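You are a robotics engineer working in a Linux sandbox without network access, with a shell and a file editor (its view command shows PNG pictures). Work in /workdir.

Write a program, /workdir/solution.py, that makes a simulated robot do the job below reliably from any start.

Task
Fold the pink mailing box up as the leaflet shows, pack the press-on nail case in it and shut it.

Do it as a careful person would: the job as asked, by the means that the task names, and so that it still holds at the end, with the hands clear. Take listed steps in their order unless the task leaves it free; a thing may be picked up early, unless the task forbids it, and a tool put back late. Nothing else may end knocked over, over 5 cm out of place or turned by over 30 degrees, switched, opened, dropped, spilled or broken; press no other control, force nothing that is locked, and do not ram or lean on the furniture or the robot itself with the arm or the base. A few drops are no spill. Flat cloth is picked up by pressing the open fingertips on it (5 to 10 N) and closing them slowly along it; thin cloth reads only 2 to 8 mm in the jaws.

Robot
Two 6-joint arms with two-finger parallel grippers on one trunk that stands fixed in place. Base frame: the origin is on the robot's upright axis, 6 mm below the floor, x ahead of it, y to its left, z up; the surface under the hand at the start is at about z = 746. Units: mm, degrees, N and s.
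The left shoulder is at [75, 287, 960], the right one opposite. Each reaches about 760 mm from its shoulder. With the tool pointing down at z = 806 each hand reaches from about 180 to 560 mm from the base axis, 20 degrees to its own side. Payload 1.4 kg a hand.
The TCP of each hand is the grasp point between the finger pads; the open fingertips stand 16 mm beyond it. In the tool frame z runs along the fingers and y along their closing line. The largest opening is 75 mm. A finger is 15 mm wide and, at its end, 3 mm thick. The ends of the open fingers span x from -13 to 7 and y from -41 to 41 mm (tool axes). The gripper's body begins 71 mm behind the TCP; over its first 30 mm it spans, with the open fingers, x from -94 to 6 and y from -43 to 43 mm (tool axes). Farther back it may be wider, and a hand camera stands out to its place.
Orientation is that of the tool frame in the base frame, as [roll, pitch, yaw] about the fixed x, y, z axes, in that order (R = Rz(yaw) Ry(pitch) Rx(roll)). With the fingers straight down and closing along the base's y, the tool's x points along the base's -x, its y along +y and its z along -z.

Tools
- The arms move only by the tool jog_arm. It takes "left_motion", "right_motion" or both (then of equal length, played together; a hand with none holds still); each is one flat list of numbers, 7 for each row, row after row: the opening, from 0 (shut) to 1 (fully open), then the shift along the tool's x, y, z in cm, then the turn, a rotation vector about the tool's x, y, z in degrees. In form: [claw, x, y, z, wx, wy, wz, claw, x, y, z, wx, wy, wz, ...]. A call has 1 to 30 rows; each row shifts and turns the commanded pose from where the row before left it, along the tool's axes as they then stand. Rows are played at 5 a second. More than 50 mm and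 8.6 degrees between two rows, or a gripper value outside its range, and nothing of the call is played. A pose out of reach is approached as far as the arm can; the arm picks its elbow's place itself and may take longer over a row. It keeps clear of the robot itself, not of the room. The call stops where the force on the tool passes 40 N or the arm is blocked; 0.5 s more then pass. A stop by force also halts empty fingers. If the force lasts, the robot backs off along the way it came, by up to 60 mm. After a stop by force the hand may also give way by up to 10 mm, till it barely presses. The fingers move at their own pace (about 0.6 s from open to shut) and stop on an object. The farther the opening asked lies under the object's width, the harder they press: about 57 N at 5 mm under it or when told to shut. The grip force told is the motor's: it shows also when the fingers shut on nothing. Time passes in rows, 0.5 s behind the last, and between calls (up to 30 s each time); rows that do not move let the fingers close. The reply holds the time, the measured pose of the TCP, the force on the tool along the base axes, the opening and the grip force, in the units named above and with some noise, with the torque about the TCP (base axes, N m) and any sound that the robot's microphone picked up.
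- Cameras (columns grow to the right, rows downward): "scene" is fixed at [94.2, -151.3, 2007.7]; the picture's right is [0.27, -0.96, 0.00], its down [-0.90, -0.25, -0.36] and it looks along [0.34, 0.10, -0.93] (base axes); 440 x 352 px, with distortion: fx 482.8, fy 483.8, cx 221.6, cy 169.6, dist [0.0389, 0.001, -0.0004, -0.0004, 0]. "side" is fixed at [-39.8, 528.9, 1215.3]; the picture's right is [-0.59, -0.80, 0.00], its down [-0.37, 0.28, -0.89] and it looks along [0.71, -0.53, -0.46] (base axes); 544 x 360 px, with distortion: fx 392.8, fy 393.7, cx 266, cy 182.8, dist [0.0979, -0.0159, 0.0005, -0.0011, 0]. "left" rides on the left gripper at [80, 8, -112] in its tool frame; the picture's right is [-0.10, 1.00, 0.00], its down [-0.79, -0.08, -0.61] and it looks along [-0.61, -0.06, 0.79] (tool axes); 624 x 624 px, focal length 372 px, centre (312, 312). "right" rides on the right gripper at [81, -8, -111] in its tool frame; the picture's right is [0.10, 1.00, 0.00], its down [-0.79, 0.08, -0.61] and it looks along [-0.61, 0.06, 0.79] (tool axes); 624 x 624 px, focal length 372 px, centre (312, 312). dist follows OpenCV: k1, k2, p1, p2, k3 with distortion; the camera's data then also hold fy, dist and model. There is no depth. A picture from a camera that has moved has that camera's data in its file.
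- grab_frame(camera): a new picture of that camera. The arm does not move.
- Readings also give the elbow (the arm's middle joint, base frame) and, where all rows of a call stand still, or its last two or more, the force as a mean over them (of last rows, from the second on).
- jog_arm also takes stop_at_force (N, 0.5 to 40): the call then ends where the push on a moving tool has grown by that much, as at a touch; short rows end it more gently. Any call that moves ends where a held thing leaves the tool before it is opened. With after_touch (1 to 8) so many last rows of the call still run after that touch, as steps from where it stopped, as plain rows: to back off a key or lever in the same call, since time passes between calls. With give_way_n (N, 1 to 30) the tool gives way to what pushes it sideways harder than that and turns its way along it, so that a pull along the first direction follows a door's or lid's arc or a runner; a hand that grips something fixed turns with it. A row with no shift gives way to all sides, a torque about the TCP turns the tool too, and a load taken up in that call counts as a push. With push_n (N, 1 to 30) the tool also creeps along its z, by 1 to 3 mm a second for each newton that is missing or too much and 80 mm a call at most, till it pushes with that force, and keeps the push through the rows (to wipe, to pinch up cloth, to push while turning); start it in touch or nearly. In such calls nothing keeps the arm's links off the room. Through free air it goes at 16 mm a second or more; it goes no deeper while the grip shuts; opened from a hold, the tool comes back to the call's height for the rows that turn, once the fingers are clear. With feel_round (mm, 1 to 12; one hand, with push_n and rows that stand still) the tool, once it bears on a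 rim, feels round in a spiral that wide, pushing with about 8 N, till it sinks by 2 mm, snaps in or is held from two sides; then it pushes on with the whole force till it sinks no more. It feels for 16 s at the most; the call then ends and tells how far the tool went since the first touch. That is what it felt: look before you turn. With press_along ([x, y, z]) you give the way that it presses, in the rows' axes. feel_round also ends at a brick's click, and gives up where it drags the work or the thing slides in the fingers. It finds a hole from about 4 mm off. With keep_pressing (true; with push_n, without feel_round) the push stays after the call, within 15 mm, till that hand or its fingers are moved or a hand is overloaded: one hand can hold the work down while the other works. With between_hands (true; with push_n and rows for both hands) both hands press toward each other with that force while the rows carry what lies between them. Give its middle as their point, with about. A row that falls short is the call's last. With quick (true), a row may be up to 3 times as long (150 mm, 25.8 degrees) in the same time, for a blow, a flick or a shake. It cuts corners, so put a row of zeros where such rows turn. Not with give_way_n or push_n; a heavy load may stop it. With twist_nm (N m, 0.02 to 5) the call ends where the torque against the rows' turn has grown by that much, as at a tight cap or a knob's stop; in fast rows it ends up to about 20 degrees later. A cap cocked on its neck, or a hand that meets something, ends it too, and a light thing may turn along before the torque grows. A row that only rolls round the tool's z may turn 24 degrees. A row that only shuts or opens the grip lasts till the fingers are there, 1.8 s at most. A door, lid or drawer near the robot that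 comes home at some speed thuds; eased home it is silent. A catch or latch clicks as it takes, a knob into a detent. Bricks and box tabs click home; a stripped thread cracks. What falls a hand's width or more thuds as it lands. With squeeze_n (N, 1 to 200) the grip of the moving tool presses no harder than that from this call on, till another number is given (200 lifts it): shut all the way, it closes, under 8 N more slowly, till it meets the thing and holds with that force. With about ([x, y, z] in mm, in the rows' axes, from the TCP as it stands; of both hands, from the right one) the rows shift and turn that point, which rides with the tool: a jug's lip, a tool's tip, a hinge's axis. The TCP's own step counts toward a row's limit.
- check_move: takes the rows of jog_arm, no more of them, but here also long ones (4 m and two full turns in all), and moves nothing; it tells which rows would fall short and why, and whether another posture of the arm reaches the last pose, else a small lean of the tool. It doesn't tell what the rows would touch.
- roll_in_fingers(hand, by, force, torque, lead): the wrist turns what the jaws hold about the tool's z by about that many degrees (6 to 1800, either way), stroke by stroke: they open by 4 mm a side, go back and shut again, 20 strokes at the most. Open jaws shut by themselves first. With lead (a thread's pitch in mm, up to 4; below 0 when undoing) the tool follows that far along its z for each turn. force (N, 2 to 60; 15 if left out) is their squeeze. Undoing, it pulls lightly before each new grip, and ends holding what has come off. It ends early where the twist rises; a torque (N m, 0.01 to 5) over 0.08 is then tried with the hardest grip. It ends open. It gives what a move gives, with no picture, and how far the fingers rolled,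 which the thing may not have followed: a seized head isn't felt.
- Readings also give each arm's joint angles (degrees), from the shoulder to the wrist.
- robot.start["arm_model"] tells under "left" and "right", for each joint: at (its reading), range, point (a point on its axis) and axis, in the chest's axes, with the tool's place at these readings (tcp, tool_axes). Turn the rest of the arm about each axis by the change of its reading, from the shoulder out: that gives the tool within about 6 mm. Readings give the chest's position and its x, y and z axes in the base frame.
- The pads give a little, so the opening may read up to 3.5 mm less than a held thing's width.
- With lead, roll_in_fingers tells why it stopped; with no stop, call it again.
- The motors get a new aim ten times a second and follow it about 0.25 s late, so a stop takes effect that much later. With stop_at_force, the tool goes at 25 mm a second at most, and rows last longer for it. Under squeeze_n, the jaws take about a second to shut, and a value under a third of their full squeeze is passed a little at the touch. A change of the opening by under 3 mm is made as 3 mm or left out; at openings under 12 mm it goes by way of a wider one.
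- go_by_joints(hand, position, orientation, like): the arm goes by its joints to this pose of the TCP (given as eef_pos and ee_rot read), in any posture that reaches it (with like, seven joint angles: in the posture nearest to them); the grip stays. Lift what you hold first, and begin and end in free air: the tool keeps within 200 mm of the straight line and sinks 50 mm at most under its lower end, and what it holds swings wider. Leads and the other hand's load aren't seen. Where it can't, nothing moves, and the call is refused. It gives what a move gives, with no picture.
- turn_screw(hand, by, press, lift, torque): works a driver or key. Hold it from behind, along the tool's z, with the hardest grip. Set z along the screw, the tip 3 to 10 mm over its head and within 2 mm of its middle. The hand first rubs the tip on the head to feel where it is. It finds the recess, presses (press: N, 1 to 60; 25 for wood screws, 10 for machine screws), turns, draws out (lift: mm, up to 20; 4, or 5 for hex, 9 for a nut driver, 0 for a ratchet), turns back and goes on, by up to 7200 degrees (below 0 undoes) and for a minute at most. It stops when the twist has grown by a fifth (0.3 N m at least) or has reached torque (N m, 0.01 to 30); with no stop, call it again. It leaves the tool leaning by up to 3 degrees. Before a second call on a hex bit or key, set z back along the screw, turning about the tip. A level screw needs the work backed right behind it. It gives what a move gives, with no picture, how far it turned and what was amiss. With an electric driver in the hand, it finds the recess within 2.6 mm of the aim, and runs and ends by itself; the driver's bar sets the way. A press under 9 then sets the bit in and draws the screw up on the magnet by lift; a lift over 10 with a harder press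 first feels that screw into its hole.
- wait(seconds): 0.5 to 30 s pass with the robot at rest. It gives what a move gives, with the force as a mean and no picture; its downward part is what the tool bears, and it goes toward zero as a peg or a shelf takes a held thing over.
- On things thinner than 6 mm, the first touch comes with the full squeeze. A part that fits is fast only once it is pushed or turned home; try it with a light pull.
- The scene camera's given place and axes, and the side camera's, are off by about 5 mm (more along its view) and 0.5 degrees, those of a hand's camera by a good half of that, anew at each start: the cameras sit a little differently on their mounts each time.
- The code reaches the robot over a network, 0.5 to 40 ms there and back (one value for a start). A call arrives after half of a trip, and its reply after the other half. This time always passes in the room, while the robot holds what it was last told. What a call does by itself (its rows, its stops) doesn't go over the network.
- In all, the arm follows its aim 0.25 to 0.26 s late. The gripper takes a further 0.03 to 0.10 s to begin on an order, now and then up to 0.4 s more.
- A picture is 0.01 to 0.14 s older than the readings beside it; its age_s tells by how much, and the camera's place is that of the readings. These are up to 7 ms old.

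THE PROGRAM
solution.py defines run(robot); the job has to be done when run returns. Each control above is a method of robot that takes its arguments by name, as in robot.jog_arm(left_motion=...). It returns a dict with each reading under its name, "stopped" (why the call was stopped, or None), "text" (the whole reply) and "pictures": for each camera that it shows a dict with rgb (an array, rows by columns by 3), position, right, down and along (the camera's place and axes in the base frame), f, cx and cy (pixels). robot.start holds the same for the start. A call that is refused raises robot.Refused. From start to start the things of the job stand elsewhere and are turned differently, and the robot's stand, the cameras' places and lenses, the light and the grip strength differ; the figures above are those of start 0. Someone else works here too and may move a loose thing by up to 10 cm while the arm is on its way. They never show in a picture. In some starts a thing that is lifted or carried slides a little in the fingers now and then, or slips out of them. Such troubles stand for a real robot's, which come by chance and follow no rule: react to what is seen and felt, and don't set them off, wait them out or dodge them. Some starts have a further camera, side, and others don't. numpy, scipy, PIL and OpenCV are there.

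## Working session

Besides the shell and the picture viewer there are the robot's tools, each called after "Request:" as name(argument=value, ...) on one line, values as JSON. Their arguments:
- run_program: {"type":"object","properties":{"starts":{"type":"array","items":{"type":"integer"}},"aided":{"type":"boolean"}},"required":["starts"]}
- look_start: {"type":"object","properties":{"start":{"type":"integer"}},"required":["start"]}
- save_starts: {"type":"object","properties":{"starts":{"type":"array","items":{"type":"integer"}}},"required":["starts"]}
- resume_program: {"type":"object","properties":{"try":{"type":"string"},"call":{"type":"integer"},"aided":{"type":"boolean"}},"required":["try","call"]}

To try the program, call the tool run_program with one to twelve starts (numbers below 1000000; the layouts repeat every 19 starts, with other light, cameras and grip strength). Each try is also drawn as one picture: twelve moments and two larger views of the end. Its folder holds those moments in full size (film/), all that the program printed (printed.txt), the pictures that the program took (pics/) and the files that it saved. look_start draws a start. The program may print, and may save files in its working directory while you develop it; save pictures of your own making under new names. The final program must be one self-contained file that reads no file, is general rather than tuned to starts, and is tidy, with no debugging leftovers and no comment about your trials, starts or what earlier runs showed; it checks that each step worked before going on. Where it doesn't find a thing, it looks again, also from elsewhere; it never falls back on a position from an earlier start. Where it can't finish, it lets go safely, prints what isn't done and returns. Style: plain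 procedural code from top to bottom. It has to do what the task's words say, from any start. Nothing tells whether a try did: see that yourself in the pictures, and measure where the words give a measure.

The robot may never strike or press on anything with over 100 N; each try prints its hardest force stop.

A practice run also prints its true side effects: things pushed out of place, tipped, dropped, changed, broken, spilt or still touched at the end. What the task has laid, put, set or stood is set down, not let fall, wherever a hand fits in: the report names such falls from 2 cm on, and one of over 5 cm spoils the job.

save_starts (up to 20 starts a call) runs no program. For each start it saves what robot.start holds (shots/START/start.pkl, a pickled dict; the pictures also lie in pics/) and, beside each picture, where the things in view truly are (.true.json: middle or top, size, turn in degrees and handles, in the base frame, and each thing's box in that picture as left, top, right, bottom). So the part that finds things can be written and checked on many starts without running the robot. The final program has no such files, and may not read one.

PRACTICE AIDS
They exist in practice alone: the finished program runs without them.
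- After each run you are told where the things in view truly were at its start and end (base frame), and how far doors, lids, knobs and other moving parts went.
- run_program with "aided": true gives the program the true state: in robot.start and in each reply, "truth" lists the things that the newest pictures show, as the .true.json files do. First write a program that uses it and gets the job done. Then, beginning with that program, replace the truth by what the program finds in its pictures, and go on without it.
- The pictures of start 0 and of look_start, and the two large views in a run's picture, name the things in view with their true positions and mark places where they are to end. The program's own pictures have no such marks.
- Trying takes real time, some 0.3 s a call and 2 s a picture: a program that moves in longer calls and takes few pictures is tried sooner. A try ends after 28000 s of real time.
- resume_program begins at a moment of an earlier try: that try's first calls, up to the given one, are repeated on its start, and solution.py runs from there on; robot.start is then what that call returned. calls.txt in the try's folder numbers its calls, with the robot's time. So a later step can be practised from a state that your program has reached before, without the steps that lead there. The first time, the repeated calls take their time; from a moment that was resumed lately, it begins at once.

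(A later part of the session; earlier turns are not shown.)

```bash
cd /workdir && cat src/f_fold.py
```

```text
# ---------------------------------------------------------------- folding

# Panels that are raised from the table: a point on the crease, heading of the free edge, width
FLAPS = {'sideL': ((-86.5, 0), 180, 43), 'sideR': ((86.5, 0), 0, 43), 'inner': ((0, -119), -90, 41),
         'wingL': ((-82, 190), 180, 34), 'wingR': ((82, 190), 0, 34), 'flap': ((0, 240), 90, 35)}
FANS = (0, 10, -10, 20, -20, 30, -30)
PIN = vec(0, 0, -22)  # the force that holds the card on the table


def springback(angle):
    """Where a crease comes to rest after it was bent this far."""
    return max(0, .6 * angle - 9)


def fold_ways(name):
    p, out, _ = FLAPS[name]
    return [(hand, (fan, flip), abs(fan) / 6, [(vec(*p, CARD), lean(out, a, fan, flip)) for a in (-4, 20, 42)])
            for hand in HANDS for fan in FANS for flip in (1, -1)]


def fold(name, goal, most):
    """Bend a flap over to `most`, and then farther if need be, until it stands at `goal` by itself.

    One fingertip pins the card inside the crease; the other takes the flap's edge and rocks up with it.
    """
    hand, (fan, flip) = lone_way(fold_ways(name))
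    p, out, span = FLAPS[name]
    crease, outward = vec(*p, CARD), vec(cos(out), sin(out), 0)
    upright = lean(out, 0, fan, flip)

    def tool(a):
        return lean(out, a, fan, flip)

    def toe(opening):
        return vec(-6 * np.sign(upright[2, 0]) * bool(fan), -np.sign(upright[:, 1] @ outward) * opening / 2, 16)

    def pin(inside, opening):
        path(hand, crease - inside * outward + 50 * UP, upright, opening, point=toe(opening), wait=2)
        path(hand, crease - inside * outward + 2 * UP, point=toe(opening), mm=12, wait=2)
        go(hand, crease - inside * outward - UP, force=PIN, point=toe(opening), rows=3)
        return at(hand, toe(width(hand)))

    def rock(a, expected, opening, squeeze=None, wait=0):
        p = vec(*pinned[:2], at(hand, toe(width(hand)))[2])
        go(hand, p, tool(a), opening, PIN, toe(expected), deg=3, wait=wait, squeeze=squeeze)
        S.dev.add('%.0f/%.0f' % (S.dev.angles()[name], width(hand)))  #dev
        return width(hand)

    def release(R, opening):
        p = at(hand, toe(width(hand)))
        path(hand, p, R, None, -4 * UP, toe(width(hand)), rows=3)
        path(hand, p, None, opening, -3 * UP, toe(opening), rows=3, wait=2)
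        play(hand)

    def outer_load():
        lever = read_pose(hand)[1] @ toe(width(hand)) / 1000
        torque = S.reply[hand + '_torque'] - np.cross(lever, S.reply[hand + '_wrist_force'])
        return torque @ box()[1] @ np.cross(outward, UP) * 1000 / width(hand)

    hover(hand, crease + 55 * UP, upright, 75)
    margin = 2
    for _ in range(8):
        angle = S.angle[name]
        S.dev.flush('  %s %s fan%d est %.0f true %.0f' % (name, hand[0], fan, angle, S.dev.angles()[name]))  #dev
        if angle >= goal:
            break
        S.guesses = [{name: guess} for guess in np.linspace(angle, springback(105 if angle < 35 else most), 3)]
        if angle < 35:  # pinch the flap from crease to edge and rock it up
            gap, a = span * cos(angle) + 1, 0
            pinned = pin(margin, gap + 8)
            S.dev.add(str((at(hand, toe(width(hand))) - crease) @ np.c_[outward, UP]))  #dev
            while angle < 8 and a > -8 and outer_load() < 4:
                a -= 1 if a else 2
                rock(a, width(hand), None)
            S.dev.add('L%.0f' % outer_load())  #dev
            gripped = rock(a, rock(a, gap, 0, 7, 3), 0, 14, 3)
            margin = np.clip(margin + .6 * (gap - 1 - gripped), -1, 5)
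            if rock(15, gripped - 1, 0) > gap - 11:
                rock(42, width(hand) - 2, 0)
            release(None, span + 13)
        else:  # pin farther in and close the fingers, which lays the flap over
            inside = min(span + 10 if most > 165 else 36, 69 - span * cos(angle))
            pinned = pin(inside, 75)
            gap = inside + span * cos(angle)
            for a in [a for a in (-1, 8, 16, 24, 35) if a < most - 95]:
                gap = rock(a, gap - 4, inside * cos(a) - 3, 8, 3 if a < 0 else 1)
            radius = min(span - 6, inside * sin(35) + 2)
            for bend in np.arange(most, 127, -14)[::-1]:
                reach = vec(inside + radius * cos(bend) + 1.5 * sin(bend), radius * sin(bend) - 1.5 * cos(bend) - 1.5)
                rock(min(35, atan2(reach[1], reach[0])), norm(reach), norm(reach) - 2, 11, 2)
            release(tool(30), 75)
            most = min(178, most + 8)
        path(hand, at(hand) + 35 * UP)
        go(hand, crease + 55 * UP, upright, 75)
        loosen(5, 2)
        need(look(hand), 'the box is not where it was')
    return S.angle[name] >= goal


def longest_way(ways, stations):
    """The hand and choice that follow a thing through most of these poses, and through how many."""
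    scores = np.minimum.accumulate(rate(ways, *map(np.array, zip(*map(frame_of, stations)))), 1)
    best = ((scores > -2).sum(1) + scores.clip(-2).mean(1) / 20 + scores[:, 0] / 1000).argmax()
    return *ways[best][:2], (scores[best] > -2).sum()


def handle_ways():
    """Pinches by which the box can be drawn along: on the raised flaps, or on the front wall once the lid is up."""
    handles = []
    for name, ((x, y), out, _) in FLAPS.items():
        if S.angle[name] > 35 and name != 'inner':
            p, a = on_panel(name, (x + 17 * cos(out), y + 17 * sin(out), CARD / 2)), S.angle[name] - 91
            handles += [(p, out, tilt, (tilt - a) / 5 + 5 * (y > 0)) for tilt in (a, max(-1, a))]
    if S.angle['back'] > 15:
        handles = [(vec(0, -65.5, 22), -90, 0, 0)]
    return [(hand, (p, R), cost + abs(fan) / 6, [(p, R)]) for p, out, a, cost in handles
            for hand in HANDS for fan in FANS for flip in (1, -1) for R in [lean(out, a, fan, flip)]]


def raise_handle():
    """Fold up the flap that is best reached where the blank lies; a side, if it can be."""
    name = max(('sideL', 'sideR', 'flap', 'wingL', 'wingR'),
               key=lambda name: rate(fold_ways(name), *box()).max() - {'s': 0, 'f': 9, 'w': 15}[name[0]])
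    return fold(name, 40, 115)


def bring_box(pose, support, extent=OUTLINE):
    """Slide the box to where the next step is best done."""
    goal = fitted(pose, support, extent)
    for _ in range(6):
        start = S.x[BOX][[0, 1, 3]]
        turn = wrap(goal[2] - start[2])
        if abs(turn) < 5 and norm((goal - start)[:2]) < 15:
            return
        a, b = (pose + rz(pose[2]) @ MIDDLE for pose in (start, vec(*goal[:2], start[2] + turn)))
        middles = np.linspace(a, b, int(max(abs(turn) / 4, norm((b - a)[:2]) / 12)) + 2)[1:-1]
        stations = [start, *(fitted(m - rz(m[2]) @ MIDDLE, [(0, 0), (0, 170)], OUTLINE) for m in middles), goal]
        ways = handle_ways()
        need(ways, 'no flap stands up')
        hand, (p, R), count = longest_way(ways, stations)
        need(count > 1, 'the box is out of reach')
        park(OTHER[hand])
        hover(hand, p + 55 * UP, R, 50)
        if norm(S.x[BOX][:2] - start[:2]) > 25:
            continue
        path(hand, p, mm=14)
        go(hand, opening=0, wait=4, squeeze=25)
        S.dev.add('w%.1f' % width(hand))  #dev
        for station in stations[1:count]:
            S.x[BOX][[0, 1, 3]] = station
            path(hand, p, R, rows=1)
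        go(hand, p, R, wait=2)
        go(hand, opening=50, wait=2)
        go(hand, p + 55 * UP)
        loosen(5, 2 + abs(turn) / 30)
        need(look(hand), 'the box is not where it was')
        S.dev.flush('  drew %s %d/%d %s' % (hand[0], count, len(stations), p)); S.dev.state('   to', goal)  #dev
    raise Balked('the box does not slide')


def stick_ways(hand, points, yaws):
    return [(hand, stick(yaw, tilt), .3 * i + abs(tilt - 21) / 5, [(vec(*p), stick(yaw, tilt)) for p in points])
            for i, yaw in enumerate(yaws) for tilt in (21, 30)]


def hold(hand, p, R, opening):
    """Press the fingertips on the card and keep them there."""
    hover(hand, p + 55 * UP, R, opening)
    path(hand, p + UP, mm=12, wait=1)
    go(hand, p - UP, force=PIN, rows=3)
    go(hand, at(hand), force=PIN, rows=1)


def hold_ways(end):
    return stick_ways(LEFT if end > 0 else RIGHT, [(0, end * 95, CARD)], [end * yaw for yaw in (90, 120, 150, 180)])


def ear(side, end):
    return ('bear' if end > 0 else 'fear') + ('R' if side > 0 else 'L')


# The sweeping fingertip's way round the back right corner: x, y, turn of the tool, opening, push, rows
SWEEP = ((126, 101, 35, 0, (0, 0), 4), (102, 101, 35, 0, (0, 0), 2), (76, 100, 35, 0, (1.5, 0), 3),
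         (71, 95, 32, 14, (1.5, 1), 1), (67, 89, 26, 28, (1, 1.5), 1), (65, 82, 19, 42, (.5, 2), 1),
         (64, 75, 12, 56, (0, 2), 1), (63, 62, 0, 60, (0, 2), 2), (62, 45, 0, 60, (-1, 2), 3),
         (62, 45, 0, 51, (-1, 2), 1), (62, 44, 0, 42, (0, 0), 1))


def ear_ways(side, end):
    ways = stick_ways(LEFT if end > 0 else RIGHT, [(side * 84, end * 38, 22)], [end * yaw for yaw in (90, 80, 100, 110)])
    for _, R, _, poses in ways:
        poses += [(vec(side * x, end * 101, 21), rz(35 * side * end) @ R) for x in (126, 76)]
    return ways


def fold_ear(side, end):
    """Sweep an ear round its crease with one finger, then pinch it flat against its side."""
    name = ear(side, end)
    hand, R = best_way(ear_ways(side, end))

    def toe(opening):
        return vec(0, -side * np.sign(R[0, 1]) * opening / 2, 16)

    corner = vec(side, end, 1)
    hover(hand, corner * [126, 101, 70], rz(35 * side * end) @ R, 0)
    S.guesses = [{name: guess} for guess in (0, 25, 50, 70, 90)]
    for x, y, turn, opening, push, rows in SWEEP:
        path(hand, corner * [x, y, 21], rz(turn * side * end) @ R, opening, -corner * [*push, 0], toe(opening), rows=rows)
    for opening in (34, 26, 18, 10):
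        path(hand, vec(side * (88 - opening / 2), end * 36, 22), None, opening, rows=1)
    go(hand, opening=0, wait=3, squeeze=25)
    S.dev.add('max %.0f side %.0f w %.0f' % (S.dev.angles()[name], S.dev.angles()['side' + name[-1]], width(hand)))  #dev
    for opening in (16, 28, 40, 52):
        path(hand, vec(side * 88, end * 38, 22), None, opening, rows=1)
    path(hand, vec(side * 88, end * 42, 85), mm=12)
    go(hand, vec(side * 30, end * 55, 95))
    loosen(1.5, .7)
    need(look(hand), 'the box is not where it was')
    S.dev.flush('  %s est %.0f true %.0f' % (name, S.angle[name], S.dev.angles()[name]))  #dev


def fold_ears(end):
    """Fold in the two back ears (end 1) or front ears (end -1), while a hand holds the other end down."""
    holder, R = lone_way(hold_ways(-end))
    hold(holder, vec(0, -end * 95, CARD), R, 75)
    for side in (-1, 1):
        if S.angle[ear(side, end)] < 83:
            fold_ear(side, end)
    park(OTHER[holder])
    park(holder)
    return min(S.angle[ear(side, end)] for side in (-1, 1)) >= 83


DOUBLED = dict(front=90, top=90, inner=90, sideL=89, sideR=89, fearL=90, fearR=90)
SPRUNG = [dict(DOUBLED, front=52, top=top, inner=inner, sideL=82, sideR=82) for top, inner in ((0, 36), (17, 45), (35, 70))]


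def fold_front():
    """Raise the front wall, turn it in over the ears and press its tabs home."""
    x, outer_toe = -48, vec(6, 0, 16)

    def brace(opening):
        return outer_toe - [0, opening / 2, 0]

    def toe(opening):
        return outer_toe + [0, opening / 2, 0]

    def tool(a):
        return lean(-90, a, 25)

    if S.clicked and S.angle['front'] > 82:
        return True

    # The left hand pins the floor with one finger; its other finger waits outside the right side.
    park(RIGHT)
    hover(LEFT, vec(39, 20, 70), lean(0, 2, -30, -1), 75, brace(75))
    path(LEFT, vec(39, 20, 5), point=brace(75), mm=12, wait=1)
    go(LEFT, vec(39, 20, 2), point=brace(75), force=.9 * PIN, rows=3)

    # The right hand goes under the raised inner wall and lifts the front wall by it.
    hover(RIGHT, vec(x, -180, 40), tool(-45), 0)
    S.guesses, S.clicked = [{name: S.angle[name] for name in DOUBLED}, *SPRUNG, DOUBLED], False
    path(RIGHT, vec(x, -175, 4), point=toe(0))
    path(RIGHT, vec(x, -140, 4), point=toe(0), mm=8)
    for f in np.linspace(0, 102, 22)[1:]:
        r, a, opening = (np.interp(f, (0, 30, 60, 100), v) for v in ((71, 63, 60, 62), (-45, -42, -32, -20), (0, 0, 20, 52)))
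        path(RIGHT, vec(x, -69 - r * cos(f), 1.5 + r * sin(f)), tool(a), opening, point=toe(opening), rows=1)
    play(RIGHT)
    S.dev.s2('arc')  #dev

    # With the right side set upright, its ear stops the wall, and the inner wall is pressed over.
    go(LEFT, at(LEFT, brace(75)), None, 49, .9 * PIN, brace(52), rows=3, wait=3, squeeze=10)
    for y, z, force in ((-54, 65, (0, 2, -2)), (-44, 65, (0, 3, -2)), (-38, 58, (0, 3, -5))):
        path(RIGHT, vec(x, y, z), force=vec(*force), point=toe(52), rows=2)
    play(RIGHT)
    for force in np.linspace(10, 14, 12):
        z = at(RIGHT, toe(52))[2]
        S.dev.s2('over %.0f' % z)  #dev
        if z < 34:
            break
        go(RIGHT, vec(x, -38, z), force=vec(0, 1, -force), point=toe(52), rows=2, wait=15)
    need(z < 34, 'the inner wall does not go over the ears')
    path(RIGHT, vec(x, -44, 22), tool(-14), 44, -9 * UP, toe(44), rows=4, wait=2)
    go(RIGHT, vec(x, -48, 13), tool(-8), 30, vec(0, -1, -5), toe(30), rows=4, wait=2, squeeze=15)
    go(RIGHT, vec(x, -63, 10), tool(-4), 0, rows=3, wait=6, squeeze=40)
    S.dev.s2('pinch')  #dev
    go(LEFT, at(LEFT), opening=70, rows=3, wait=2, squeeze=30)
    go(LEFT, at(LEFT) + [10, 35, 70])
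    go(RIGHT, at(RIGHT), tool(0), 0, -2 * UP, rows=2, wait=5, squeeze=60)
    S.dev.s2('pinch')  #dev
    need(5 < width(RIGHT) < 20, 'the front wall is not doubled')
    S.angle.update(DOUBLED, top=57, inner=121)
    S.guesses = [{}]
    loosen(4, 1.5)
    S.dev.mark('pinched')  #dev
    return press_tabs_home()


def press_tabs_home():
    """While the right hand keeps the wall doubled, the left fingertips bear on its inner top edge."""
    def bear(force, wait=3):
        go(LEFT, vec(65, -61, at(LEFT)[2]), force=-force * UP, rows=3, wait=wait)
        S.dev.s2('press %s' % at(LEFT).round(), LEFT)  #dev
        need(at(LEFT)[2] > 22, 'the fingers have missed the front wall')

    look(LEFT)
    aside = vec(97, -52, 75)
    S.guesses = [DOUBLED, *SPRUNG]
    travel(LEFT, aside, rx(-12) @ ry(4) @ stick(-120, 0), 18)
    path(LEFT, vec(65, -61, 65), mm=15)
    go(LEFT, vec(65, -61, 50), mm=8)
    bear(8)
    for force in (20, 24, 27, 28):
        bear(force)
        for opening in (13, 0):  # eased, the tabs sink to the floor; pinched, they slide to their slots
            if not S.clicked:
                go(RIGHT, opening=opening, wait=5, squeeze=force - 8)
                S.dev.s2('  pinch')  #dev
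        if S.clicked:
            break
    go(RIGHT, opening=30, wait=4, squeeze=30)
    bear(28, 10)
    path(LEFT, at(LEFT), rows=5)
    path(LEFT, at(LEFT) + 30 * UP)
    path(LEFT, aside)
    park(LEFT)
    go(RIGHT, at(RIGHT) + 65 * UP, opening=40, mm=15)
    loosen(4, 1.5)
    hover(RIGHT, vec(20, -50, 100), lean(-90, 0, 25), 75)
    return S.clicked and S.angle['front'] > 82
```

```bash
cd /workdir && cat src/g_case.py src/h_lid.py
```

```text
# ---------------------------------------------------------------- the case

GRIP = vec(0, 0, 8)  # where the fingertips go, in the case's frame


def note_case(case):
    """Keep the case's pose, and leave it out of the looks at the box."""
    p = seen_from_box(case, ZERO)[0]
    S.case, S.packed = case, abs(p[0]) < 45 and abs(p[1]) < 45 and S.angle['front'] > 80
    origin, axes = frame_of(case)
    S.cargo = [] if S.packed else [origin + block((-.5, .5), (-.5, .5), (0, 1)) * (CASE + 4) @ axes.T]


def locate_case():
    for cam in pictures_of_table():
        case = find_case(cam, *WORKSPACE)
        if case is not None:
            return note_case(case)
    raise Balked('the case is nowhere to be seen')


def hover_over_case(hand, p, R, opening):
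    """Go to a pose in the case's frame, till a look from there shows the case where it is expected."""
    park(OTHER[hand])
    for move in (travel, go, go, go):
        move(hand, *seen_from_box(S.case, p, R), opening)
        case = find_case(picture(hand), S.case[:2], 190)
        need(case is not None, 'the case is not where it was')
        case[2] = S.case[2] + wrap(case[2] - S.case[2], 180)
        shift = case - S.case
        note_case(case)
        print('  case', hand[0], '%.2f' % S.dev.score, shift, S.dev.case_error())  #dev
        if norm(shift) < 15:
            return
        need(posture(hand, *seen_from_box(case, p, R))[1] > 0, 'the case has moved out of reach')
    raise Balked('the case does not keep still')


def grip_ways():
    return [(hand, R, abs(fan) / 8 + abs(a) / 2, [(GRIP, R), (GRIP + 55 * UP, R)]) for hand in HANDS
            for fan in range(-40, 41, 10) for a in (0, 6, -6) for flip in (1, -1) for R in [lean(90, a, fan, flip)]]


def shift_case(keep_clear, reach):
    """Slide the case away from these points, and if asked into reach.  False if it lies well as it is."""
    spots = frame_of(S.case)[0] + block(range(-200, 201, 10), range(-200, 201, 10), [0])
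    offsets = np.abs((keep_clear - spots[:, None]) @ rz(S.case[2]))[..., :2] - CASE[:2] / 2
    lack = (25 - offsets.max(-1).min(-1)).clip(0)
    for normal, offset in S.edges:
        lack += (min(offset + 80, S.case[:2] @ normal) - spots[:, :2] @ normal).clip(0)
    if reach:
        lack += (5 - rate(grip_ways(), spots, rz(S.case[2])).max(0)).clip(0)
    if lack[len(spots) // 2] < 4:
        return False
    spot = spots[(10 * cv2.blur(lack.reshape(41, 41), (3, 3)).ravel() + norm(spots[:, :2] - S.case[:2])).argmin()]

    def stations():
        return np.linspace(S.case, [*spot[:2], S.case[2]], int(norm(spot[:2] - S.case[:2]) / 12) + 2)

    p = (CASE[2] - 2) * UP
    ways = [(hand, R, a / 8, [(p, R)]) for hand in HANDS
            for out in range(0, 360, 15) for a in (0, 20, 32, 42, 50) for flip in (1, -1) for R in [lean(out, a, 0, flip)]]
    hand, R, count = longest_way(ways, stations())
    print('  shift case', S.case, spot, hand, count, R[:, 2])  #dev
    need(count > 1, 'the case is out of reach')
    hover_over_case(hand, p + 45 * UP, R, 0)
    poses = [seen_from_box(station, p, R) for station in stations()[:count]]
    path(hand, poses[0][0] + 4 * UP, poses[0][1], mm=12)
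    for pose in 2 * poses[:1] + poses + 2 * poses[-1:]:
        path(hand, *pose, force=-4 * UP, rows=1)
    path(hand, rows=2, wait=1)
    go(hand, poses[-1][0] + 50 * UP)
    locate_case()
    return True


def clear_the_table():
    """Get the case out of the way of the blank and of the hands that fold it."""
    locate_case()
    start = S.x[BOX][[0, 1, 3]]
    start[2] = HOME[2] + wrap(start[2] - HOME[2])
    blank = np.c_[SAMPLES[::8, 1:3], np.zeros(len(SAMPLES[::8]))] - MIDDLE
    middles = np.linspace(start + rz(start[2]) @ MIDDLE, HOME + rz(HOME[2]) @ MIDDLE, 12)
    swept = [frame_of(pose)[0] + blank @ rz(pose[2]).T for pose in middles]
    hands = frame_of(HOME)[0] + block((-110, -60, -10), (-180, -230), [0]) @ rz(HOME[2]).T
    return not all(shift_case(np.concatenate(swept + [hands]), False) for _ in range(2))


def pack_case():
    """Take the case across its width and set it down in the middle of the box."""
    locate_case()
    if S.packed:
        return True
    card = place(frames(S.angle, *box()), SAMPLES[::5, 0].astype(int), np.c_[SAMPLES[::5, 1:3], np.zeros(len(SAMPLES[::5]))])
    need(not all(shift_case(card, True) for _ in range(3)), 'the case cannot be brought into reach')
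    ways, (o, B) = grip_ways(), box()
    inside = np.array([rate(ways, o, B @ rz(turn)) for turn in (0, 180)])
    best = np.minimum(rate(ways, *frame_of(S.case)), inside.max(0) + 3).argmax()
    hand, R = ways[best][:2]
    grip = GRIP + R @ [0, 0, 6] * [1, 1, 0]
    hover_over_case(hand, grip + 32 * UP, R, 75)
    p, turn = seen_from_box(S.case, grip)[0], rz(180 * inside[:, best].argmax())
    path(hand, *seen_from_box(S.case, grip + 24 * UP, R))
    path(hand, p, mm=10, wait=1)
    go(hand, opening=0, wait=5, squeeze=20)
    need(abs(width(hand) - CASE[1]) < 6, 'the case is not in the fingers')
    S.cargo, S.carrier, goal = [], hand, turn @ grip + [0, 6, CARD]
    path(hand, p + 58 * UP, mm=20)
    path(hand, goal + 55 * UP, turn @ R, mm=25)
    path(hand, goal, mm=10)
    go(hand, goal, force=-3 * UP, rows=2, wait=1)
    need(at(hand)[2] < goal[2] + 10, 'the case does not go down into the box')
    S.carrier = None
    path(hand, opening=72, rows=2, wait=3)
    go(hand, goal + 70 * UP, mm=20)
    loosen(3, 1)
    locate_case()
    return S.packed


# ---------------------------------------------------------------- the lid

SPAN = 59  # opening of the left hand, with one finger on the lid and the other behind the back wall
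TUCKER = FRONT_VIEW[1]
BACK_VIEW = vec(0, 230, 190), lean(90, -25, -10, -1)
LET_GO = (34, 50), (84, 50), (104, 35), (104, 60), (171, 90), (180, 88)  # how lid and flap may stand by themselves
LID_PLACE = HOME + [0, -50, 0], [(-40, -40)], [(130, 220), (70, 360)]


def behind_lid(turn, reach):
    """A point of the lid's outside, `reach` from its crease, when the lid has come round by `turn`."""
    return on_panel('lid', (0, 112 + reach, -2), back=min(turn, 90), lid=max(0, turn - 90))


def pusher(a):
    return lean(90, -a, -10, -1)


def raise_lid():
    """Tip the tray so that a finger gets under the lid, and bend back wall and lid up with that finger."""
    grip, pivot, R = vec(0, -65.5, 18), vec(0, -70, 0), lean(-90, 0, 21)
    park(RIGHT)
    hover(LEFT, vec(0, 295, 70), pusher(48), 0)
    hover(RIGHT, grip + 60 * UP, R, 44)
    path(RIGHT, grip, mm=14)
    go(RIGHT, opening=0, wait=2, squeeze=25)
    need(5 < width(RIGHT) < 14, 'the front wall is not in the fingers')
    S.guesses, S.height = [dict(back=a, lid=0) for a in (0, 20, 35, 50)], OVER_LID
    go(RIGHT, pivot + rx(13) @ (grip - pivot), rx(13) @ R, force=-2 * UP, rows=5, wait=2)
    path(LEFT, vec(0, 262, 20))
    go(LEFT, vec(0, 222, 13), mm=15, wait=1)
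    go(RIGHT, grip, R, force=-8 * UP, rows=4)
    for turn in (*range(15, 106, 5), 105, *range(95, 24, -10)):
        path(LEFT, behind_lid(turn, np.interp(turn, (15, 45), (112, 100))), rows=1)
    go(LEFT, wait=2)
    go(RIGHT, grip, opening=44, wait=3)
    go(RIGHT, grip + 60 * UP, mm=20)
    loosen(5, 1.5)
    hover(LEFT, *BACK_VIEW, SPAN)
    return S.angle['back'] > 20


def lid_turn():
    return S.angle['back'] + S.angle['lid']


def lid_guesses(*guesses):
    return [dict(back=back, lid=turn - back, flap=flap) for turn, flap in guesses
            for back in [np.interp(turn, (34, 84, 104, 150), (34, 50, 51, 87))]]


def look_at_lid(*guesses):
    """How far the lid has come round, given guesses at that and at the flap's angle."""
    loosen(6, 2)
    S.guesses = lid_guesses(*guesses)
    seen = look(RIGHT)
    S.guesses = lid_guesses(*LET_GO)
    need(seen, 'the lid is not where it should be')
    S.dev.state('  check')  #dev
    return lid_turn()


def stand_off():
    path(RIGHT, at(RIGHT) * [1, 0, 1] + [0, -105, 2], mm=7)
    path(RIGHT, FRONT_VIEW[0])
    go(RIGHT, opening=75, wait=2)


def tuck_flap():
    """The left hand brings the lid over and backs the box; the right one leads the flap in behind the front wall."""
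    toe, heel = (vec(0, s * SPAN / 2, 16) for s in np.sign(pusher(0)[1, 1]) * vec(-1, 1))
    stop, loose = vec(0, -73, 37), S.angle['flap']

    def over_lid(**angles):
        origin = on_panel('lid', ZERO, **angles)
        return (at(LEFT, toe) - origin) @ (on_panel('lid', -UP, **angles) - origin)

    def rock(turn, touch, back=85, push=0, down=0):
        """Rock the left hand on its finger behind the back wall till the other one stops the lid at `turn`."""
        change = rx(np.degrees((over_lid(back=back, lid=turn - back) - touch) / SPAN))
        R = change @ box()[1].T @ true_pose(LEFT, S.q[LEFT])[1]
        go(LEFT, None, R, force=vec(0, -push, -down), point=heel, deg=2, strain=S.strain[LEFT])

    def tuck(turn, back, flap):
        p = on_panel('flap', (x, 260, -2), back=back, lid=turn - back, flap=flap)
        steer(RIGHT, p, TUCKER)
        S.dev.s4('tuck %d %s %s %s L %s' % (turn, p.round()[1:], (at(RIGHT) - p).round(), S.strain[RIGHT].round(), at(LEFT, heel).round()))  #dev

    def lower_lid():
        for _ in range(4):
            turn = look_at_lid((156, loose), (146, loose), (134, loose))
            if turn > 151:
                return turn, over_lid()
            rock(155, over_lid(), S.angle['back'])
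        raise Balked('the lid does not come over')

    def flap_bend():
        _, y, z = at(RIGHT) - on_panel('flap', (0, 240, CARD / 2))
        return 270 + atan2(y, -z) - lid_turn() if z < -10 else 0

    # The right fingers keep the box from sliding while the lid comes over.
    travel(LEFT, *BACK_VIEW, SPAN)
    look(LEFT)
    hover(RIGHT, *FRONT_VIEW, 75)
    S.guesses = lid_guesses(*LET_GO)
    path(RIGHT, opening=0, wait=4)
    path(RIGHT, stop + [0, -15, 3])
    go(RIGHT, stop, rows=2)
    travel(LEFT, vec(0, 255, 70), pusher(48), SPAN, toe)
    for turn in range(30, 91, 5):
        path(LEFT, behind_lid(turn, np.interp(turn, (40, 90), (100, 54))), point=toe, rows=1)
    play(LEFT)
    for turn in (100, 110, 120, 130, 140, 148):
        steer(LEFT, behind_lid(turn, 52), pusher(np.interp(turn, (130, 150), (48, 40))), toe)
    for _ in range(3):
        steer(LEFT, vec(0, 68, 32), pusher(38), heel)
    lower_lid()
    stand_off()
    turn, touch = lower_lid()

    # The right fingers take the lid over by its flap, bend the flap under and go down with it.
    x = at(LEFT, heel)[0]
    path(RIGHT, opening=0, wait=4)
    path(RIGHT, on_panel('flap', (x, 260, -15)))
    go(RIGHT, on_panel('flap', (x, 260, -3)), rows=3)
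    rock(turn - 4, touch, 87)
    for angles in np.linspace((turn + 1, 90, loose + 5), (158, 86, 90), 4):
        tuck(*angles)
    goal = 158
    for count in range(24):
        rock(goal + (goal > 158), touch, push=min(2.5, 1 + count / 2), down=1)
        tuck(goal, 85, 116)
        turn = look_at_lid((goal, 80), (goal, 98), (goal - 2, 116), (goal - 12, loose))
        need(turn > 150, 'the flap has slipped from the fingers')
        print('  bend %.0f turn %.1f' % (flap_bend(), turn))  #dev
        if turn > 166 and flap_bend() > 92:
            break
        goal = max(goal + .7, turn + 2.5) if flap_bend() > 98 else max(158, goal - 1)
    for share in (1, .6, .3, 0):
        rock(171, touch, 86, 2.5 * share, 2)
        go(RIGHT, vec(x, -66 + 8 * share, 53), strain=share * S.strain[RIGHT], rows=2)
    stand_off()
    S.dev.s4('off')  #dev
    rock(158, touch)
    need(look_at_lid((170, 90), (178, 88), (163, 60), (155, 45)) > 165, 'the flap does not go in')
    go(LEFT, at(LEFT) + [0, 40, 40], mm=15)


def shut_lid():
    """Tuck the flap in, press the lid down and see that it stays."""
    if lid_turn() < 164:
        bring_box(*LID_PLACE)
        tuck_flap()
    park(LEFT)
    hover(RIGHT, *FRONT_VIEW, 75)
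    need(lid_turn() > 164, 'the lid has sprung open')
    S.guesses = lid_guesses(*LET_GO)
    path(RIGHT, opening=0, wait=4)
    path(RIGHT, vec(0, -70, 95))
    go(RIGHT, behind_lid(lid_turn(), 115) + 4 * UP)
    for z in (58, 51, 45, 45, 45):
        steer(RIGHT, vec(0, -46, z), TUCKER)
        S.dev.s4('press %s %s' % (at(RIGHT).round(), S.strain[RIGHT]))  #dev
    path(RIGHT, at(RIGHT) + [0, -3, 12], mm=4)
    path(RIGHT, FRONT_VIEW[0])
    go(RIGHT, opening=75, wait=15)
    return look_at_lid(*LET_GO) > 177
```

```bash
cd /workdir && cat src/b_see.py src/c_find.py
```

```text
# ---------------------------------------------------------------- the card

def mirrored(outline):
    return [(-x, y) for x, y in outline[::-1]]


def whole(half):
    return half + mirrored(half)


CARD = 3.0  # thickness
# name: parent, a point on the crease, the crease's axis, outline in the flat blank
PANELS = {
    'base': (None, None, None, whole([(86.5, -69), (86.5, 69)])),
    'front': ('base', (0, -69), (-1, 0), whole([(87.5, -112), (87.5, -69)])),
    'top': ('front', (0, -112), (-1, 0), whole([(84, -119), (84, -112)])),
    'inner': ('top', (0, -119), (-1, 0),
              whole([(29, -160), (31, -163), (64, -163), (66, -160), (81, -160), (83, -119)])),
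    'back': ('base', (0, 69), (1, 0), whole([(86.5, 69), (86.5, 112)])),
    'lid': ('back', (0, 112), (1, 0), whole([(82.5, 112), (82.5, 240)])),
    'flap': ('lid', (0, 240), (1, 0), whole([(76.5, 240), (65.5, 275)])),
}
for sign, end, shape in ((1, 'R', list), (-1, 'L', mirrored)):
    PANELS['side' + end] = ('base', (sign * 86.5, 0), (0, -sign),
                            shape([(86.5, -65.7), (129.2, -65.7), (129.2, 65.7), (86.5, 65.7)]))
    PANELS['fear' + end] = ('side' + end, (0, -65.7), (-1, 0),
                            shape([(89, -65.7), (89, -122), (117, -122), (127, -101.5), (127, -65.7)]))
    PANELS['bear' + end] = ('side' + end, (0, 65.7), (1, 0),
                            shape([(89, 65.7), (127, 65.7), (127, 97), (117, 116.3), (89, 116.3)]))
    PANELS['wing' + end] = ('lid', (sign * 82, 0), (0, -sign),
                            shape([(82.5, 118), (90.5, 120), (98, 126.3), (106, 136.5), (116.3, 155.5),
                                   (116.3, 219.7), (82.5, 233.3)]))
NAMES = list(PANELS)
SLOT = [(30, -64.2), (30, -60.5), (64.6, -60.5), (64.6, -64.2)]


def panel_edges():
    """Panel and end points of every edge, and whether it lies on a crease."""
    edges = []
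    for name, outline in [(n, PANELS[n][3]) for n in NAMES] + [('base', SLOT), ('base', mirrored(SLOT))]:
        creases = [(p, axis) for n, (parent, p, axis, _) in PANELS.items() if parent and name in (n, parent)]
        for ends in np.array(list(zip(outline, outline[1:] + outline[:1])), float):
            creased = any(np.abs((ends - p) @ axis[::-1]).max() < 1 for p, axis in creases)
            edges.append((NAMES.index(name), *ends, creased))
    return edges


def edge_samples():
    """Rows of panel, x, y, outward normal and whether on a crease, every 3 mm along the edges."""
    rows = []
    for k, a, b, creased in EDGES:
        count = max(1, int(norm(b - a) / (6 if creased else 3)))
        along = (b - a) / norm(b - a)
        rows += [(k, *(a + (b - a) * (i + .5) / count), along[1], -along[0], creased) for i in range(count)]
    return np.array(rows)


EDGES = panel_edges()
SAMPLES = edge_samples()


def frames(angles, o=ZERO, B=np.eye(3)):
    """Rotations and shifts that take each panel from the flat blank to where it stands."""
    Rs, ts = [B], [o]
    for name in NAMES[1:]:
        parent, p, axis, _ = PANELS[name]
        k, p = NAMES.index(parent), vec(*p, CARD / 2)
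        Q = rx(axis[0] * angles[name]) if axis[0] else ry(axis[1] * angles[name])
        ts.append(ts[k] + Rs[k] @ (p - Q @ p))
        Rs.append(Rs[k] @ Q)
    return np.array(Rs), np.array(ts)


def place(F, k, points):
    return (F[0][k] @ points[..., None])[..., 0] + F[1][k]


def on_panel(name, point, **angles):
    """Where a point of the flat blank now is in the box frame, or would be at these angles."""
    return place(frames({**S.angle, **angles}), NAMES.index(name), vec(*point))


# ---------------------------------------------------------------- cameras

# Weights on log colours, both blind to shade: pink is about zero on wood and greys, warm is high on wood
PINK, WARM = np.float32([1, -2.3, 1.3]), np.float32([1, 0, -1])


def project(cam, P):
    d = P - cam['position']
    z = np.maximum(d @ cam['along'], 1)
    x, y = d @ cam['right'] / z, d @ cam['down'] / z
    stretch = distortion(cam, x * x + y * y)
    return np.stack([x * stretch * cam['f'] + cam['cx'], y * stretch * cam.get('fy', cam['f']) + cam['cy']], -1)


def distortion(cam, r2):
    return 1 + cam['dist'][0] * r2 + cam['dist'][1] * r2 * r2 if 'dist' in cam else 1


def sample(image, uv):
    uv = (uv - .5).astype(np.float32)
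    return cv2.remap(image, uv[..., 0], uv[..., 1], cv2.INTER_LINEAR, borderMode=cv2.BORDER_REPLICATE)


def log_colours(cam):
    return np.log(cv2.GaussianBlur(cam['rgb'].astype(np.float32), (0, 0), .7) + 12)


def camera_shift(cam, p, R, opening):
    """How far a hand's camera sits from its given place, from the outline of the fingertips."""
    light = log_colours(cam).mean(-1)
    slopes, offsets = [], []
    for s in (1, -1):
        corners = ((6, 5.2, 0), (6, 2.5, 16), (6, 0, 16), (-6, 0, 16), (-24, 0, -3.6))
        corners = p + np.array([(x, s * (opening / 2 + .7 + t), z) for x, t, z in corners]) @ R.T
        U = project(cam, corners)
        uv, across = [], []
        for a, b, count in zip(U, U[1:], (10, 6, 12, 10)):
            uv += [a + (b - a) * (i + .5) / count for i in range(count)]
            across += [(b - a)[::-1] * [1, -1] / norm(b - a)] * count
        uv, across = np.array(uv), np.array(across) * np.sign(-across[12][1])
        best = np.zeros(2)
        for span, step, gap, contrast in ((28, 1, 2, .6), (1.5, .125, 1, 2)):
            steps = np.arange(-span, span + .01, step)
            tries = best + np.stack(np.meshgrid(steps, steps), -1).reshape(-1, 1, 2)
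            edge = sample(light, uv + tries + gap * across) - sample(light, uv + tries - gap * across)
            score = np.tanh(edge / contrast).mean(1)
            if gap > 1 and score.max() < .6:
                return None
            best = tries[score.argmax(), 0]
        slopes += list((project(cam, corners[1] - R.T) - project(cam, corners[1])).T)
        offsets += list(best)
    shift = np.linalg.lstsq(np.array(slopes), np.array(offsets), rcond=None)[0]
    return shift if np.abs(np.array(slopes) @ shift - offsets).max() < 1.5 else None


def picture(name):
    """A new picture; a hand's camera is put where it truly is."""
    shot = S.robot.grab_frame(camera=name)['pictures'][name]
    cam = {key: np.array(value) if isinstance(value, (list, tuple)) else value for key, value in shot.items()}
    if name in HANDS:
        p, R = read_pose(name)
        shifts = S.shifts[name]
        if width(name) > 40 and len(shifts) < 5:
            shift = camera_shift(cam, p, R, width(name))
            if shift is not None:
                shifts.append(shift)
        local = R.T @ (cam['position'] - p) + (np.median(shifts, 0) if shifts else 0)
        p, Q = true_pose(name, joints(name))
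        mount = Q @ rotation(S.x[ARM[name]][CAMERA])
        cam['position'] = p + Q @ TIP + mount @ (local - TIP)
        for key in ('right', 'down', 'along'):
            cam[key] = mount @ R.T @ cam[key]
    return cam


def hand_hulls(hand):
    """Convex pieces of a hand, in the base frame."""
    rings = (((-6, 6), 2.5, 16), ((-28, 6), 7, -8), ((-65, 6), 23, -46), ((-94, 7), 24, -52), ((-94, 7), 24, -71))
    hulls = [block((-94, 8), (-45, 45), (-66, -95)), block((-80, -8), (-36, 36), (-95, -200))]
    for s in (1, -1):
        finger = [block(xs, s * (width(hand) / 2 + vec(0, thick)), [z]) for xs, thick, z in rings]
        hulls += [np.r_[a, b] for a, b in zip(finger, finger[1:])]
    p, R = true_pose(hand, joints(hand))
    return [p + hull @ R.T for hull in hulls]


def covered(cam, hulls, grow):
    mask = np.zeros(cam['rgb'].shape[:2], np.uint8)
    for hull in hulls:
        hull = hull[(hull - cam['position']) @ cam['along'] > 5]
        if len(hull) > 2:
            cv2.fillConvexPoly(mask, cv2.convexHull(project(cam, hull).clip(-3000, 3000).astype(np.int32)), 1)
    return cv2.dilate(mask, np.ones((2 * grow + 1,) * 2, np.uint8)).astype(np.float32)


def render(cam, F):
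    """Where the camera should see pink (the panels' faces, not their cut edges or the slots), and how far off."""
    eye, (rows, cols) = cam['position'], cam['rgb'].shape[:2]
    faces = [(0, np.c_[slot, [CARD + .2] * 4], 0) for slot in (SLOT, mirrored(SLOT))]
    for k, name in enumerate(NAMES):
        outline = PANELS[name][3]
        near = CARD * (F[0][k][:, 2] @ (eye - F[1][k]) > CARD / 2)
        faces.append((k, np.c_[outline, [near] * len(outline)], 1))
    for k, a, b, creased in EDGES:
        if ((F[0][k].T @ (eye - F[1][k]))[:2] - a) @ [b[1] - a[1], a[0] - b[0]] > 0:
            faces.append((k, np.c_[[a, b, b, a], [0, 0, CARD, CARD]], creased))
    pink, nearness = np.zeros((rows, cols), np.float32), np.zeros((rows, cols), np.float32)
    for k, corners, colour in faces:
        P = place(F, k, corners)
        normal = np.cross(P[1] - P[0], P[2] - P[0])
        plane = np.array([cam['right'], cam['down'], cam['along']]) @ normal / (normal @ (P[0] - eye) + 1e-9)
        depth, kept = (P - eye) @ cam['along'] - 20, []
        for i in range(len(P)):
            if depth[i - 1] * depth[i] < 0:
                kept.append(P[i] + (P[i - 1] - P[i]) * depth[i] / (depth[i] - depth[i - 1]))
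            if depth[i] > 0:
                kept.append(P[i])
        if len(kept) < 3:
            continue
        inside = np.zeros((rows, cols), np.uint8)
        cv2.fillPoly(inside, [np.rint((project(cam, np.array(kept)) - .5) * 8).astype(np.int32)], 1, shift=3)
        x, y, w, h = cv2.boundingRect(inside)
        v, u = np.ogrid[y:y + h, x:x + w]
        here = plane[0] * (u - cam['cx']) / cam['f'] + plane[1] * (v - cam['cy']) / cam['f'] + plane[2]
        here = here.clip(1 / (depth.max() + 20), 1 / (max(depth.min(), 0) + 20))
        shows = (inside[y:y + h, x:x + w] > 0) & (here > nearness[y:y + h, x:x + w])
        pink[y:y + h, x:x + w][shows] = colour
        nearness[y:y + h, x:x + w][shows] = here[shows]
    return pink, 1 / nearness.clip(1e-4)


def expected_edges(cam, F, hidden):
    """Points where a pink face ends in the picture: panel, place on it, pixel, way out, and whether pink lies behind."""
    k, out = SAMPLES[:, 0].astype(int), np.c_[SAMPLES[:, 3:5], np.zeros(len(SAMPLES))]
    eye = ((cam['position'] - F[1])[:, None] @ F[0])[k, 0]
    near = np.c_[SAMPLES[:, 1:3], CARD * (eye[:, 2] > CARD / 2)]
    far = near * [1, 1, -1] + CARD * UP
    shows, creased = ((eye - near) * out).sum(1) > 0, SAMPLES[:, 5] > 0
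    out, cut = out + (far - near) * shows[:, None], shows & ~creased
    near[shows & creased] = far[shows & creased]
    k, points, out = np.r_[k, k[cut]], np.r_[near, far[cut]], np.r_[out, -out[cut]]
    uv = project(cam, place(F, k, points))
    across = (project(cam, place(F, k, points + np.cross(UP, out))) - uv)[:, ::-1] * [1, -1]
    across *= (np.sign((across * (project(cam, place(F, k, points + out)) - uv)).sum(1)) / (norm(across) + 1e-9))[:, None]
    both = uv[:, None] + vec(-3, 3)[:, None] * across[:, None]
    pink, depth = (sample(image, both) for image in render(cam, F))
    depth -= ((place(F, k, points) - cam['position']) @ cam['along'])[:, None]
    over_pink = (pink[:, 1] > .7) & (np.abs(depth[:, 0]) < 6) & (depth[:, 1] > 15)
    keep = ((pink[:, 0] > .7) & ((pink[:, 1] < .3) | over_pink) & (sample(hidden, both).max(1) == 0)
            & (uv > 5).all(1) & (uv < vec(*hidden.shape[::-1]) - 5).all(1))
    return k[keep], points[keep], uv[keep], across[keep], over_pink[keep]


def fit_outline(cam, hidden, angles, free, prior, x, unsure):
    """Shift, turn and change of the free creases that best lay the card's edges on the picture.

    The search starts at x and ranges widely over the entries that are marked as unsure.
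    """
    colours, (o, B), weight = log_colours(cam), box(), np.linalg.inv(prior)
    random = np.random.default_rng(0)

    def pose(x):
        moved = {name: angles[name] + change for name, change in zip(free, x[6:])}
        return frames({**angles, **moved}, o + x[:3], rotation(x[3:6]) @ B)

    for reach in (70, 25, 8, 4, 3):  # pixels searched on either side of each point
        k, points, uv, across, over_pink = expected_edges(cam, pose(x), hidden)
        if len(k) < 12:
            return None
        steps = np.arange(-reach - 1, reach + 2.)
        lines = uv[:, None] + np.arange(-reach - 3, reach + 4.)[:, None] * across[:, None]
        c = sample(colours, lines)
        c = (c[:, :-4] + c[:, 1:-3] - c[:, 3:-1] - c[:, 4:]) / 2
        drop = np.where(over_pink[:, None], .35 * np.abs(c.mean(-1)), c @ PINK) * (sample(hidden, lines)[:, 2:-2] == 0)
        J = np.array([((project(cam, place(pose(x + .01 * e), k, points)) - uv) * across).sum(1) / .01
                      for e in np.eye(len(x))]).T
        each = np.arange(len(k))
        if reach > 10:  # a random search that narrows down
            strength = np.clip((drop - .04) / .12, 0, 1).astype(np.float32)
            tries = random.multivariate_normal(0 * x, prior * (reach / 70) ** 2, 3000) * unsure
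            for blur in (6, 4, 3, 2, 1.5):
                field = cv2.dilate(strength, np.ones((1, 2 * int(blur / 2) + 1), np.uint8))
                field = cv2.GaussianBlur(field, (0, 1), blur / 2, sigmaY=.01)
                field[:, [0, -1]] = 0
                score = field[each, (np.rint(tries @ J.T).astype(int) + reach + 1).clip(0, 2 * reach + 2)].sum(1)
                best = tries[np.argsort(1.5 * ((x + tries) @ weight * (x + tries)).sum(1) - score)[:40]]
                spread = np.linalg.inv(J.T @ J * len(x) / len(J) / blur ** 2 + 4 * weight)
                tries = np.r_[best, np.repeat(best, 35, 0) + random.multivariate_normal(0 * x, spread, 1400)]
            x = x + best[0]
            continue
        i = (np.minimum(drop, .3) * (1 - .5 * (steps / reach) ** 2) + .05 * drop)[:, 1:-1].argmax(1) + 1
        before, peak, after = drop[each, i - 1], drop[each, i], drop[each, i + 1]
        found = steps[i] + np.clip(.5 * (before - after) / np.minimum(before - 2 * peak + after, -1e-6), -.5, .5)
        trust, change = np.clip((peak - .04) / .1, 0, 1), 0 * x
        for scale in reach / vec(2, 3, 4, 5):
            w = .2 * trust / (1 + ((J @ change - found) / max(scale, .8)) ** 2) ** 2 / max(1, reach / 4) ** 2
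            cov = np.linalg.inv(J.T @ (J * w[:, None]) + weight)
            change = cov @ (J.T @ (w * found) - weight @ x)
        x = x + change
    good = (np.abs(J @ change - found) < 2) & (trust > .3)
    return SimpleNamespace(x=x, cov=cov, share=good[good | ~over_pink].mean(), count=good.sum(),
                           score=good.sum() - (~good).sum() - x[:6] @ weight[:6, :6] @ x[:6],
                           angles={name: angles[name] + change for name, change in zip(free, x[6:])})


def look(hand):
    """Update the estimate from a hand's camera.  Each of S.guesses names creases that may have moved."""
    cam, guesses = picture(hand), S.guesses
    hidden = covered(cam, hand_hulls(LEFT) + hand_hulls(RIGHT) + S.cargo, 5)
    G, chance = apparent_motion(hand)
    free = [name for name in NAMES[1:] if name in guesses[0] or abs(S.angle[name]) > 5]
    guessed = np.array([False] * 6 + [name in guesses[0] for name in free])
    prior = np.diag(np.where(guessed, 8, 2.5) ** 2)

    def best_fit(*start):
        fits = [fit_outline(cam, hidden, {**S.angle, **guess}, free, prior, *start) for guess in guesses]
        return max(filter(None, fits), key=lambda fit: fit.score, default=None)

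    for slide in (0, 15):
        loosen(slide, slide / 3)
        prior[:6, :6] = seen = G @ S.cov @ G.T + chance
        fit = best_fit(np.zeros(len(prior)), 1)
        if fit and guessed.any():
            fit = best_fit(fit.x * ~guessed, guessed)
        if fit and fit.share > .68:
            break
    S.dev.looked(hand, cam, hidden, fit)  #dev
    if fit is None or fit.share < .5 or fit.count < 20:
        return False
    gain = S.cov @ G.T @ np.linalg.inv(seen)
    S.x = S.x + gain @ fit.x[:6]
    S.cov = S.cov - gain @ (seen - fit.cov[:6, :6]) @ gain.T
    S.cov[ARM[hand], ARM[hand]] += np.diag((.02 * ARM_SPREAD) ** 2)
    S.angle.update(fit.angles)
    S.guesses, S.doubts = [{}], guesses if guesses[0] else S.doubts
    S.looks[hand] += 1
    return True


# ---------------------------------------------------------------- searching the table

WORKSPACE = vec(480, 30), 480  # middle and half width of the part of the table that the hands get to
HOME = vec(410, 50, 15)  # x, y and yaw of the box at which both hands reach all its parts
CASE = vec(112, 54, 22)
NO_EDGES = (vec(1, 0), 0), (vec(-1, 0), -700)


def top_view(cam, height, middle, half, mm):
    """A level grid (columns along x, rows along y) with its colours and where it is in view."""
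    steps = np.arange(-half, half + .1, mm)
    P = np.stack(np.meshgrid(middle[0] + steps, middle[1] + steps, box()[0][2] + height), -1)[:, :, 0]
    uv = project(cam, P)
    seen = ((uv > 2) & (uv < vec(*cam['rgb'].shape[1::-1]) - 2)).all(-1) & (norm(P[..., :2]) < 860)
    seen &= sample(covered(cam, hand_hulls(LEFT) + hand_hulls(RIGHT), 3), uv) == 0
    return P, sample(log_colours(cam), uv), seen


def panel_hulls(F):
    return [place(F, k, np.array([(*corner, CARD / 2) for corner in PANELS[name][3]])) for k, name in enumerate(NAMES)]


def find_box(cam):
    """Lay the card's silhouette, as it is folded now, on the pink in a picture taken from afar."""
    P, colours, seen = top_view(cam, 0, *WORKSPACE, 4)
    if seen.sum() < 1000:
        return False
    pink = colours @ PINK - np.percentile(log_colours(cam) @ PINK, 70)
    card = np.float32((np.interp(pink, (0, .2, .55, .75), (0, 1, 1, 0)) - .5) * seen)
    sight, found = box()[0] - cam['position'], []
    turns = np.arange(-180, 180, 2) if S.angle['front'] < 45 else np.arange(-70, 71, 2)
    for yaw, guess in itertools.product(S.x[BOX][3] + turns, S.guesses):
        shape = np.zeros((151, 151), np.float32)
        for hull in panel_hulls(frames({**S.angle, **guess}, ZERO, rz(yaw))):
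            flat = (hull - hull[:, 2:] * sight / sight[2])[:, :2]
            cv2.fillPoly(shape, [np.rint(2 * flat + 600).astype(np.int32)], 1, shift=3)
        _, match, _, (u, v) = cv2.minMaxLoc(cv2.filter2D(card, -1, shape, borderType=cv2.BORDER_CONSTANT))
        found.append((match, match / shape.sum(), *P[v, u, :2], yaw))
    _, score, x, y, yaw = max(found)
    S.dev.score = score  #dev
    if score < .1:
        return False
    S.x[BOX] = x, y, S.x[BOX][2], yaw
    loosen(15, 3)
    return True


def find_case(cam, middle, half, floor=0):
    """Middle and heading of the case: a band of nails, far pinker than the pale card beside it."""
    P, colours, seen = top_view(cam, floor + 13, middle, half, 2)
    layers, size = np.dstack([(colours @ PINK).clip(-.3, 1.2), colours @ WARM, seen]), len(P)

    def best_at(yaw):
        turn = cv2.getRotationMatrix2D((size // 2, size // 2), float(yaw), 1)
        pink, warm, shown = cv2.split(cv2.blur(cv2.warpAffine(layers, turn, (size, size)), (15, 7)))

        def part(layer, x, y):
            return np.roll(layer, (-y // 2, -x // 2), (0, 1))

        band = {x: (part(pink, x, 2) + part(pink, x, 10)) / 2 + part(shown, x, 6) - 1 for x in (-32, 0, 32)}
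        contrasts = [band[x] - part(pink, x, y) for x in band for y in (-14, 26)]
        contrasts += [band[x] - part(pink, 2 * x, 6) for x in (-32, 32)]
        contrasts += [(part(warm, x, -36) - part(warm, x, -16) + .2).clip(None, .6) for x in (-36, 36)]
        _, score, _, uv = cv2.minMaxLoc(np.minimum(2 * np.min(contrasts, 0), .3) + np.mean(contrasts, 0))
        return (score, *(P[0, 0, :2] + 2 * cv2.invertAffineTransform(turn) @ [*uv, 1]), yaw)

    rough = max(map(best_at, range(0, 360, 10)))[-1]
    score, *pose = max(map(best_at, range(rough - 6, rough + 7)))
    S.dev.score = score  #dev
    return vec(*pose) if score > .6 else None


def find_edges(cam):
    """The table's front edge and the foot of what stands behind the card, as (inward normal, offset)."""
    P, colours, seen = top_view(cam, 0, HOME[:2], 420, 4)
    card = panel_hulls(frames(S.angle, *box()))
    corners = np.concatenate(card)[:, :2]
    seen &= sample(covered(cam, card, 7), project(cam, P)) == 0
    seen &= (P[..., 0] > TRUNK_X + 50) & (cv2.erode(colours[..., 0], np.ones((5, 5))) > np.median(colours[seen][:, 0]) - .7)
    slopes = np.stack(np.gradient(np.dstack([colours @ WARM, colours @ PINK, colours.mean(-1)]), axis=(1, 0)), -1)[seen]
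    slopes = slopes / np.maximum(norm(slopes), .08)[..., None]

    def sharpest(headings, strength, inside):
        found = []
        for heading in headings:
            normal = vec(cos(heading), sin(heading))
            start = (inside @ normal).min() + 20
            row = ((start - P[seen][:, :2] @ normal) / 4).astype(int).clip(0, 90)
            sums = np.array([np.convolve(np.bincount(row, s, 91)[1:-1], (-1, -1, 0, 1, 2, 1, 0, -1, -1), 'same')
                             for s in (slopes @ normal).T])
            step = strength(sums.T)
            found.append((step.max(), heading, start - 4 * step.argmax() - 6))
        _, heading, offset = max(found)
        return heading, (vec(cos(heading), sin(heading)), offset)

    heading, back = sharpest(range(115, 246), lambda sums: sums[:, 0], corners)
    nearest = HOME[:2] + back[0] * (400 + back[1] - HOME[:2] @ back[0])
    return sharpest(range(heading - 202, heading - 157), norm, np.r_[corners, [nearest]])[1], back
```

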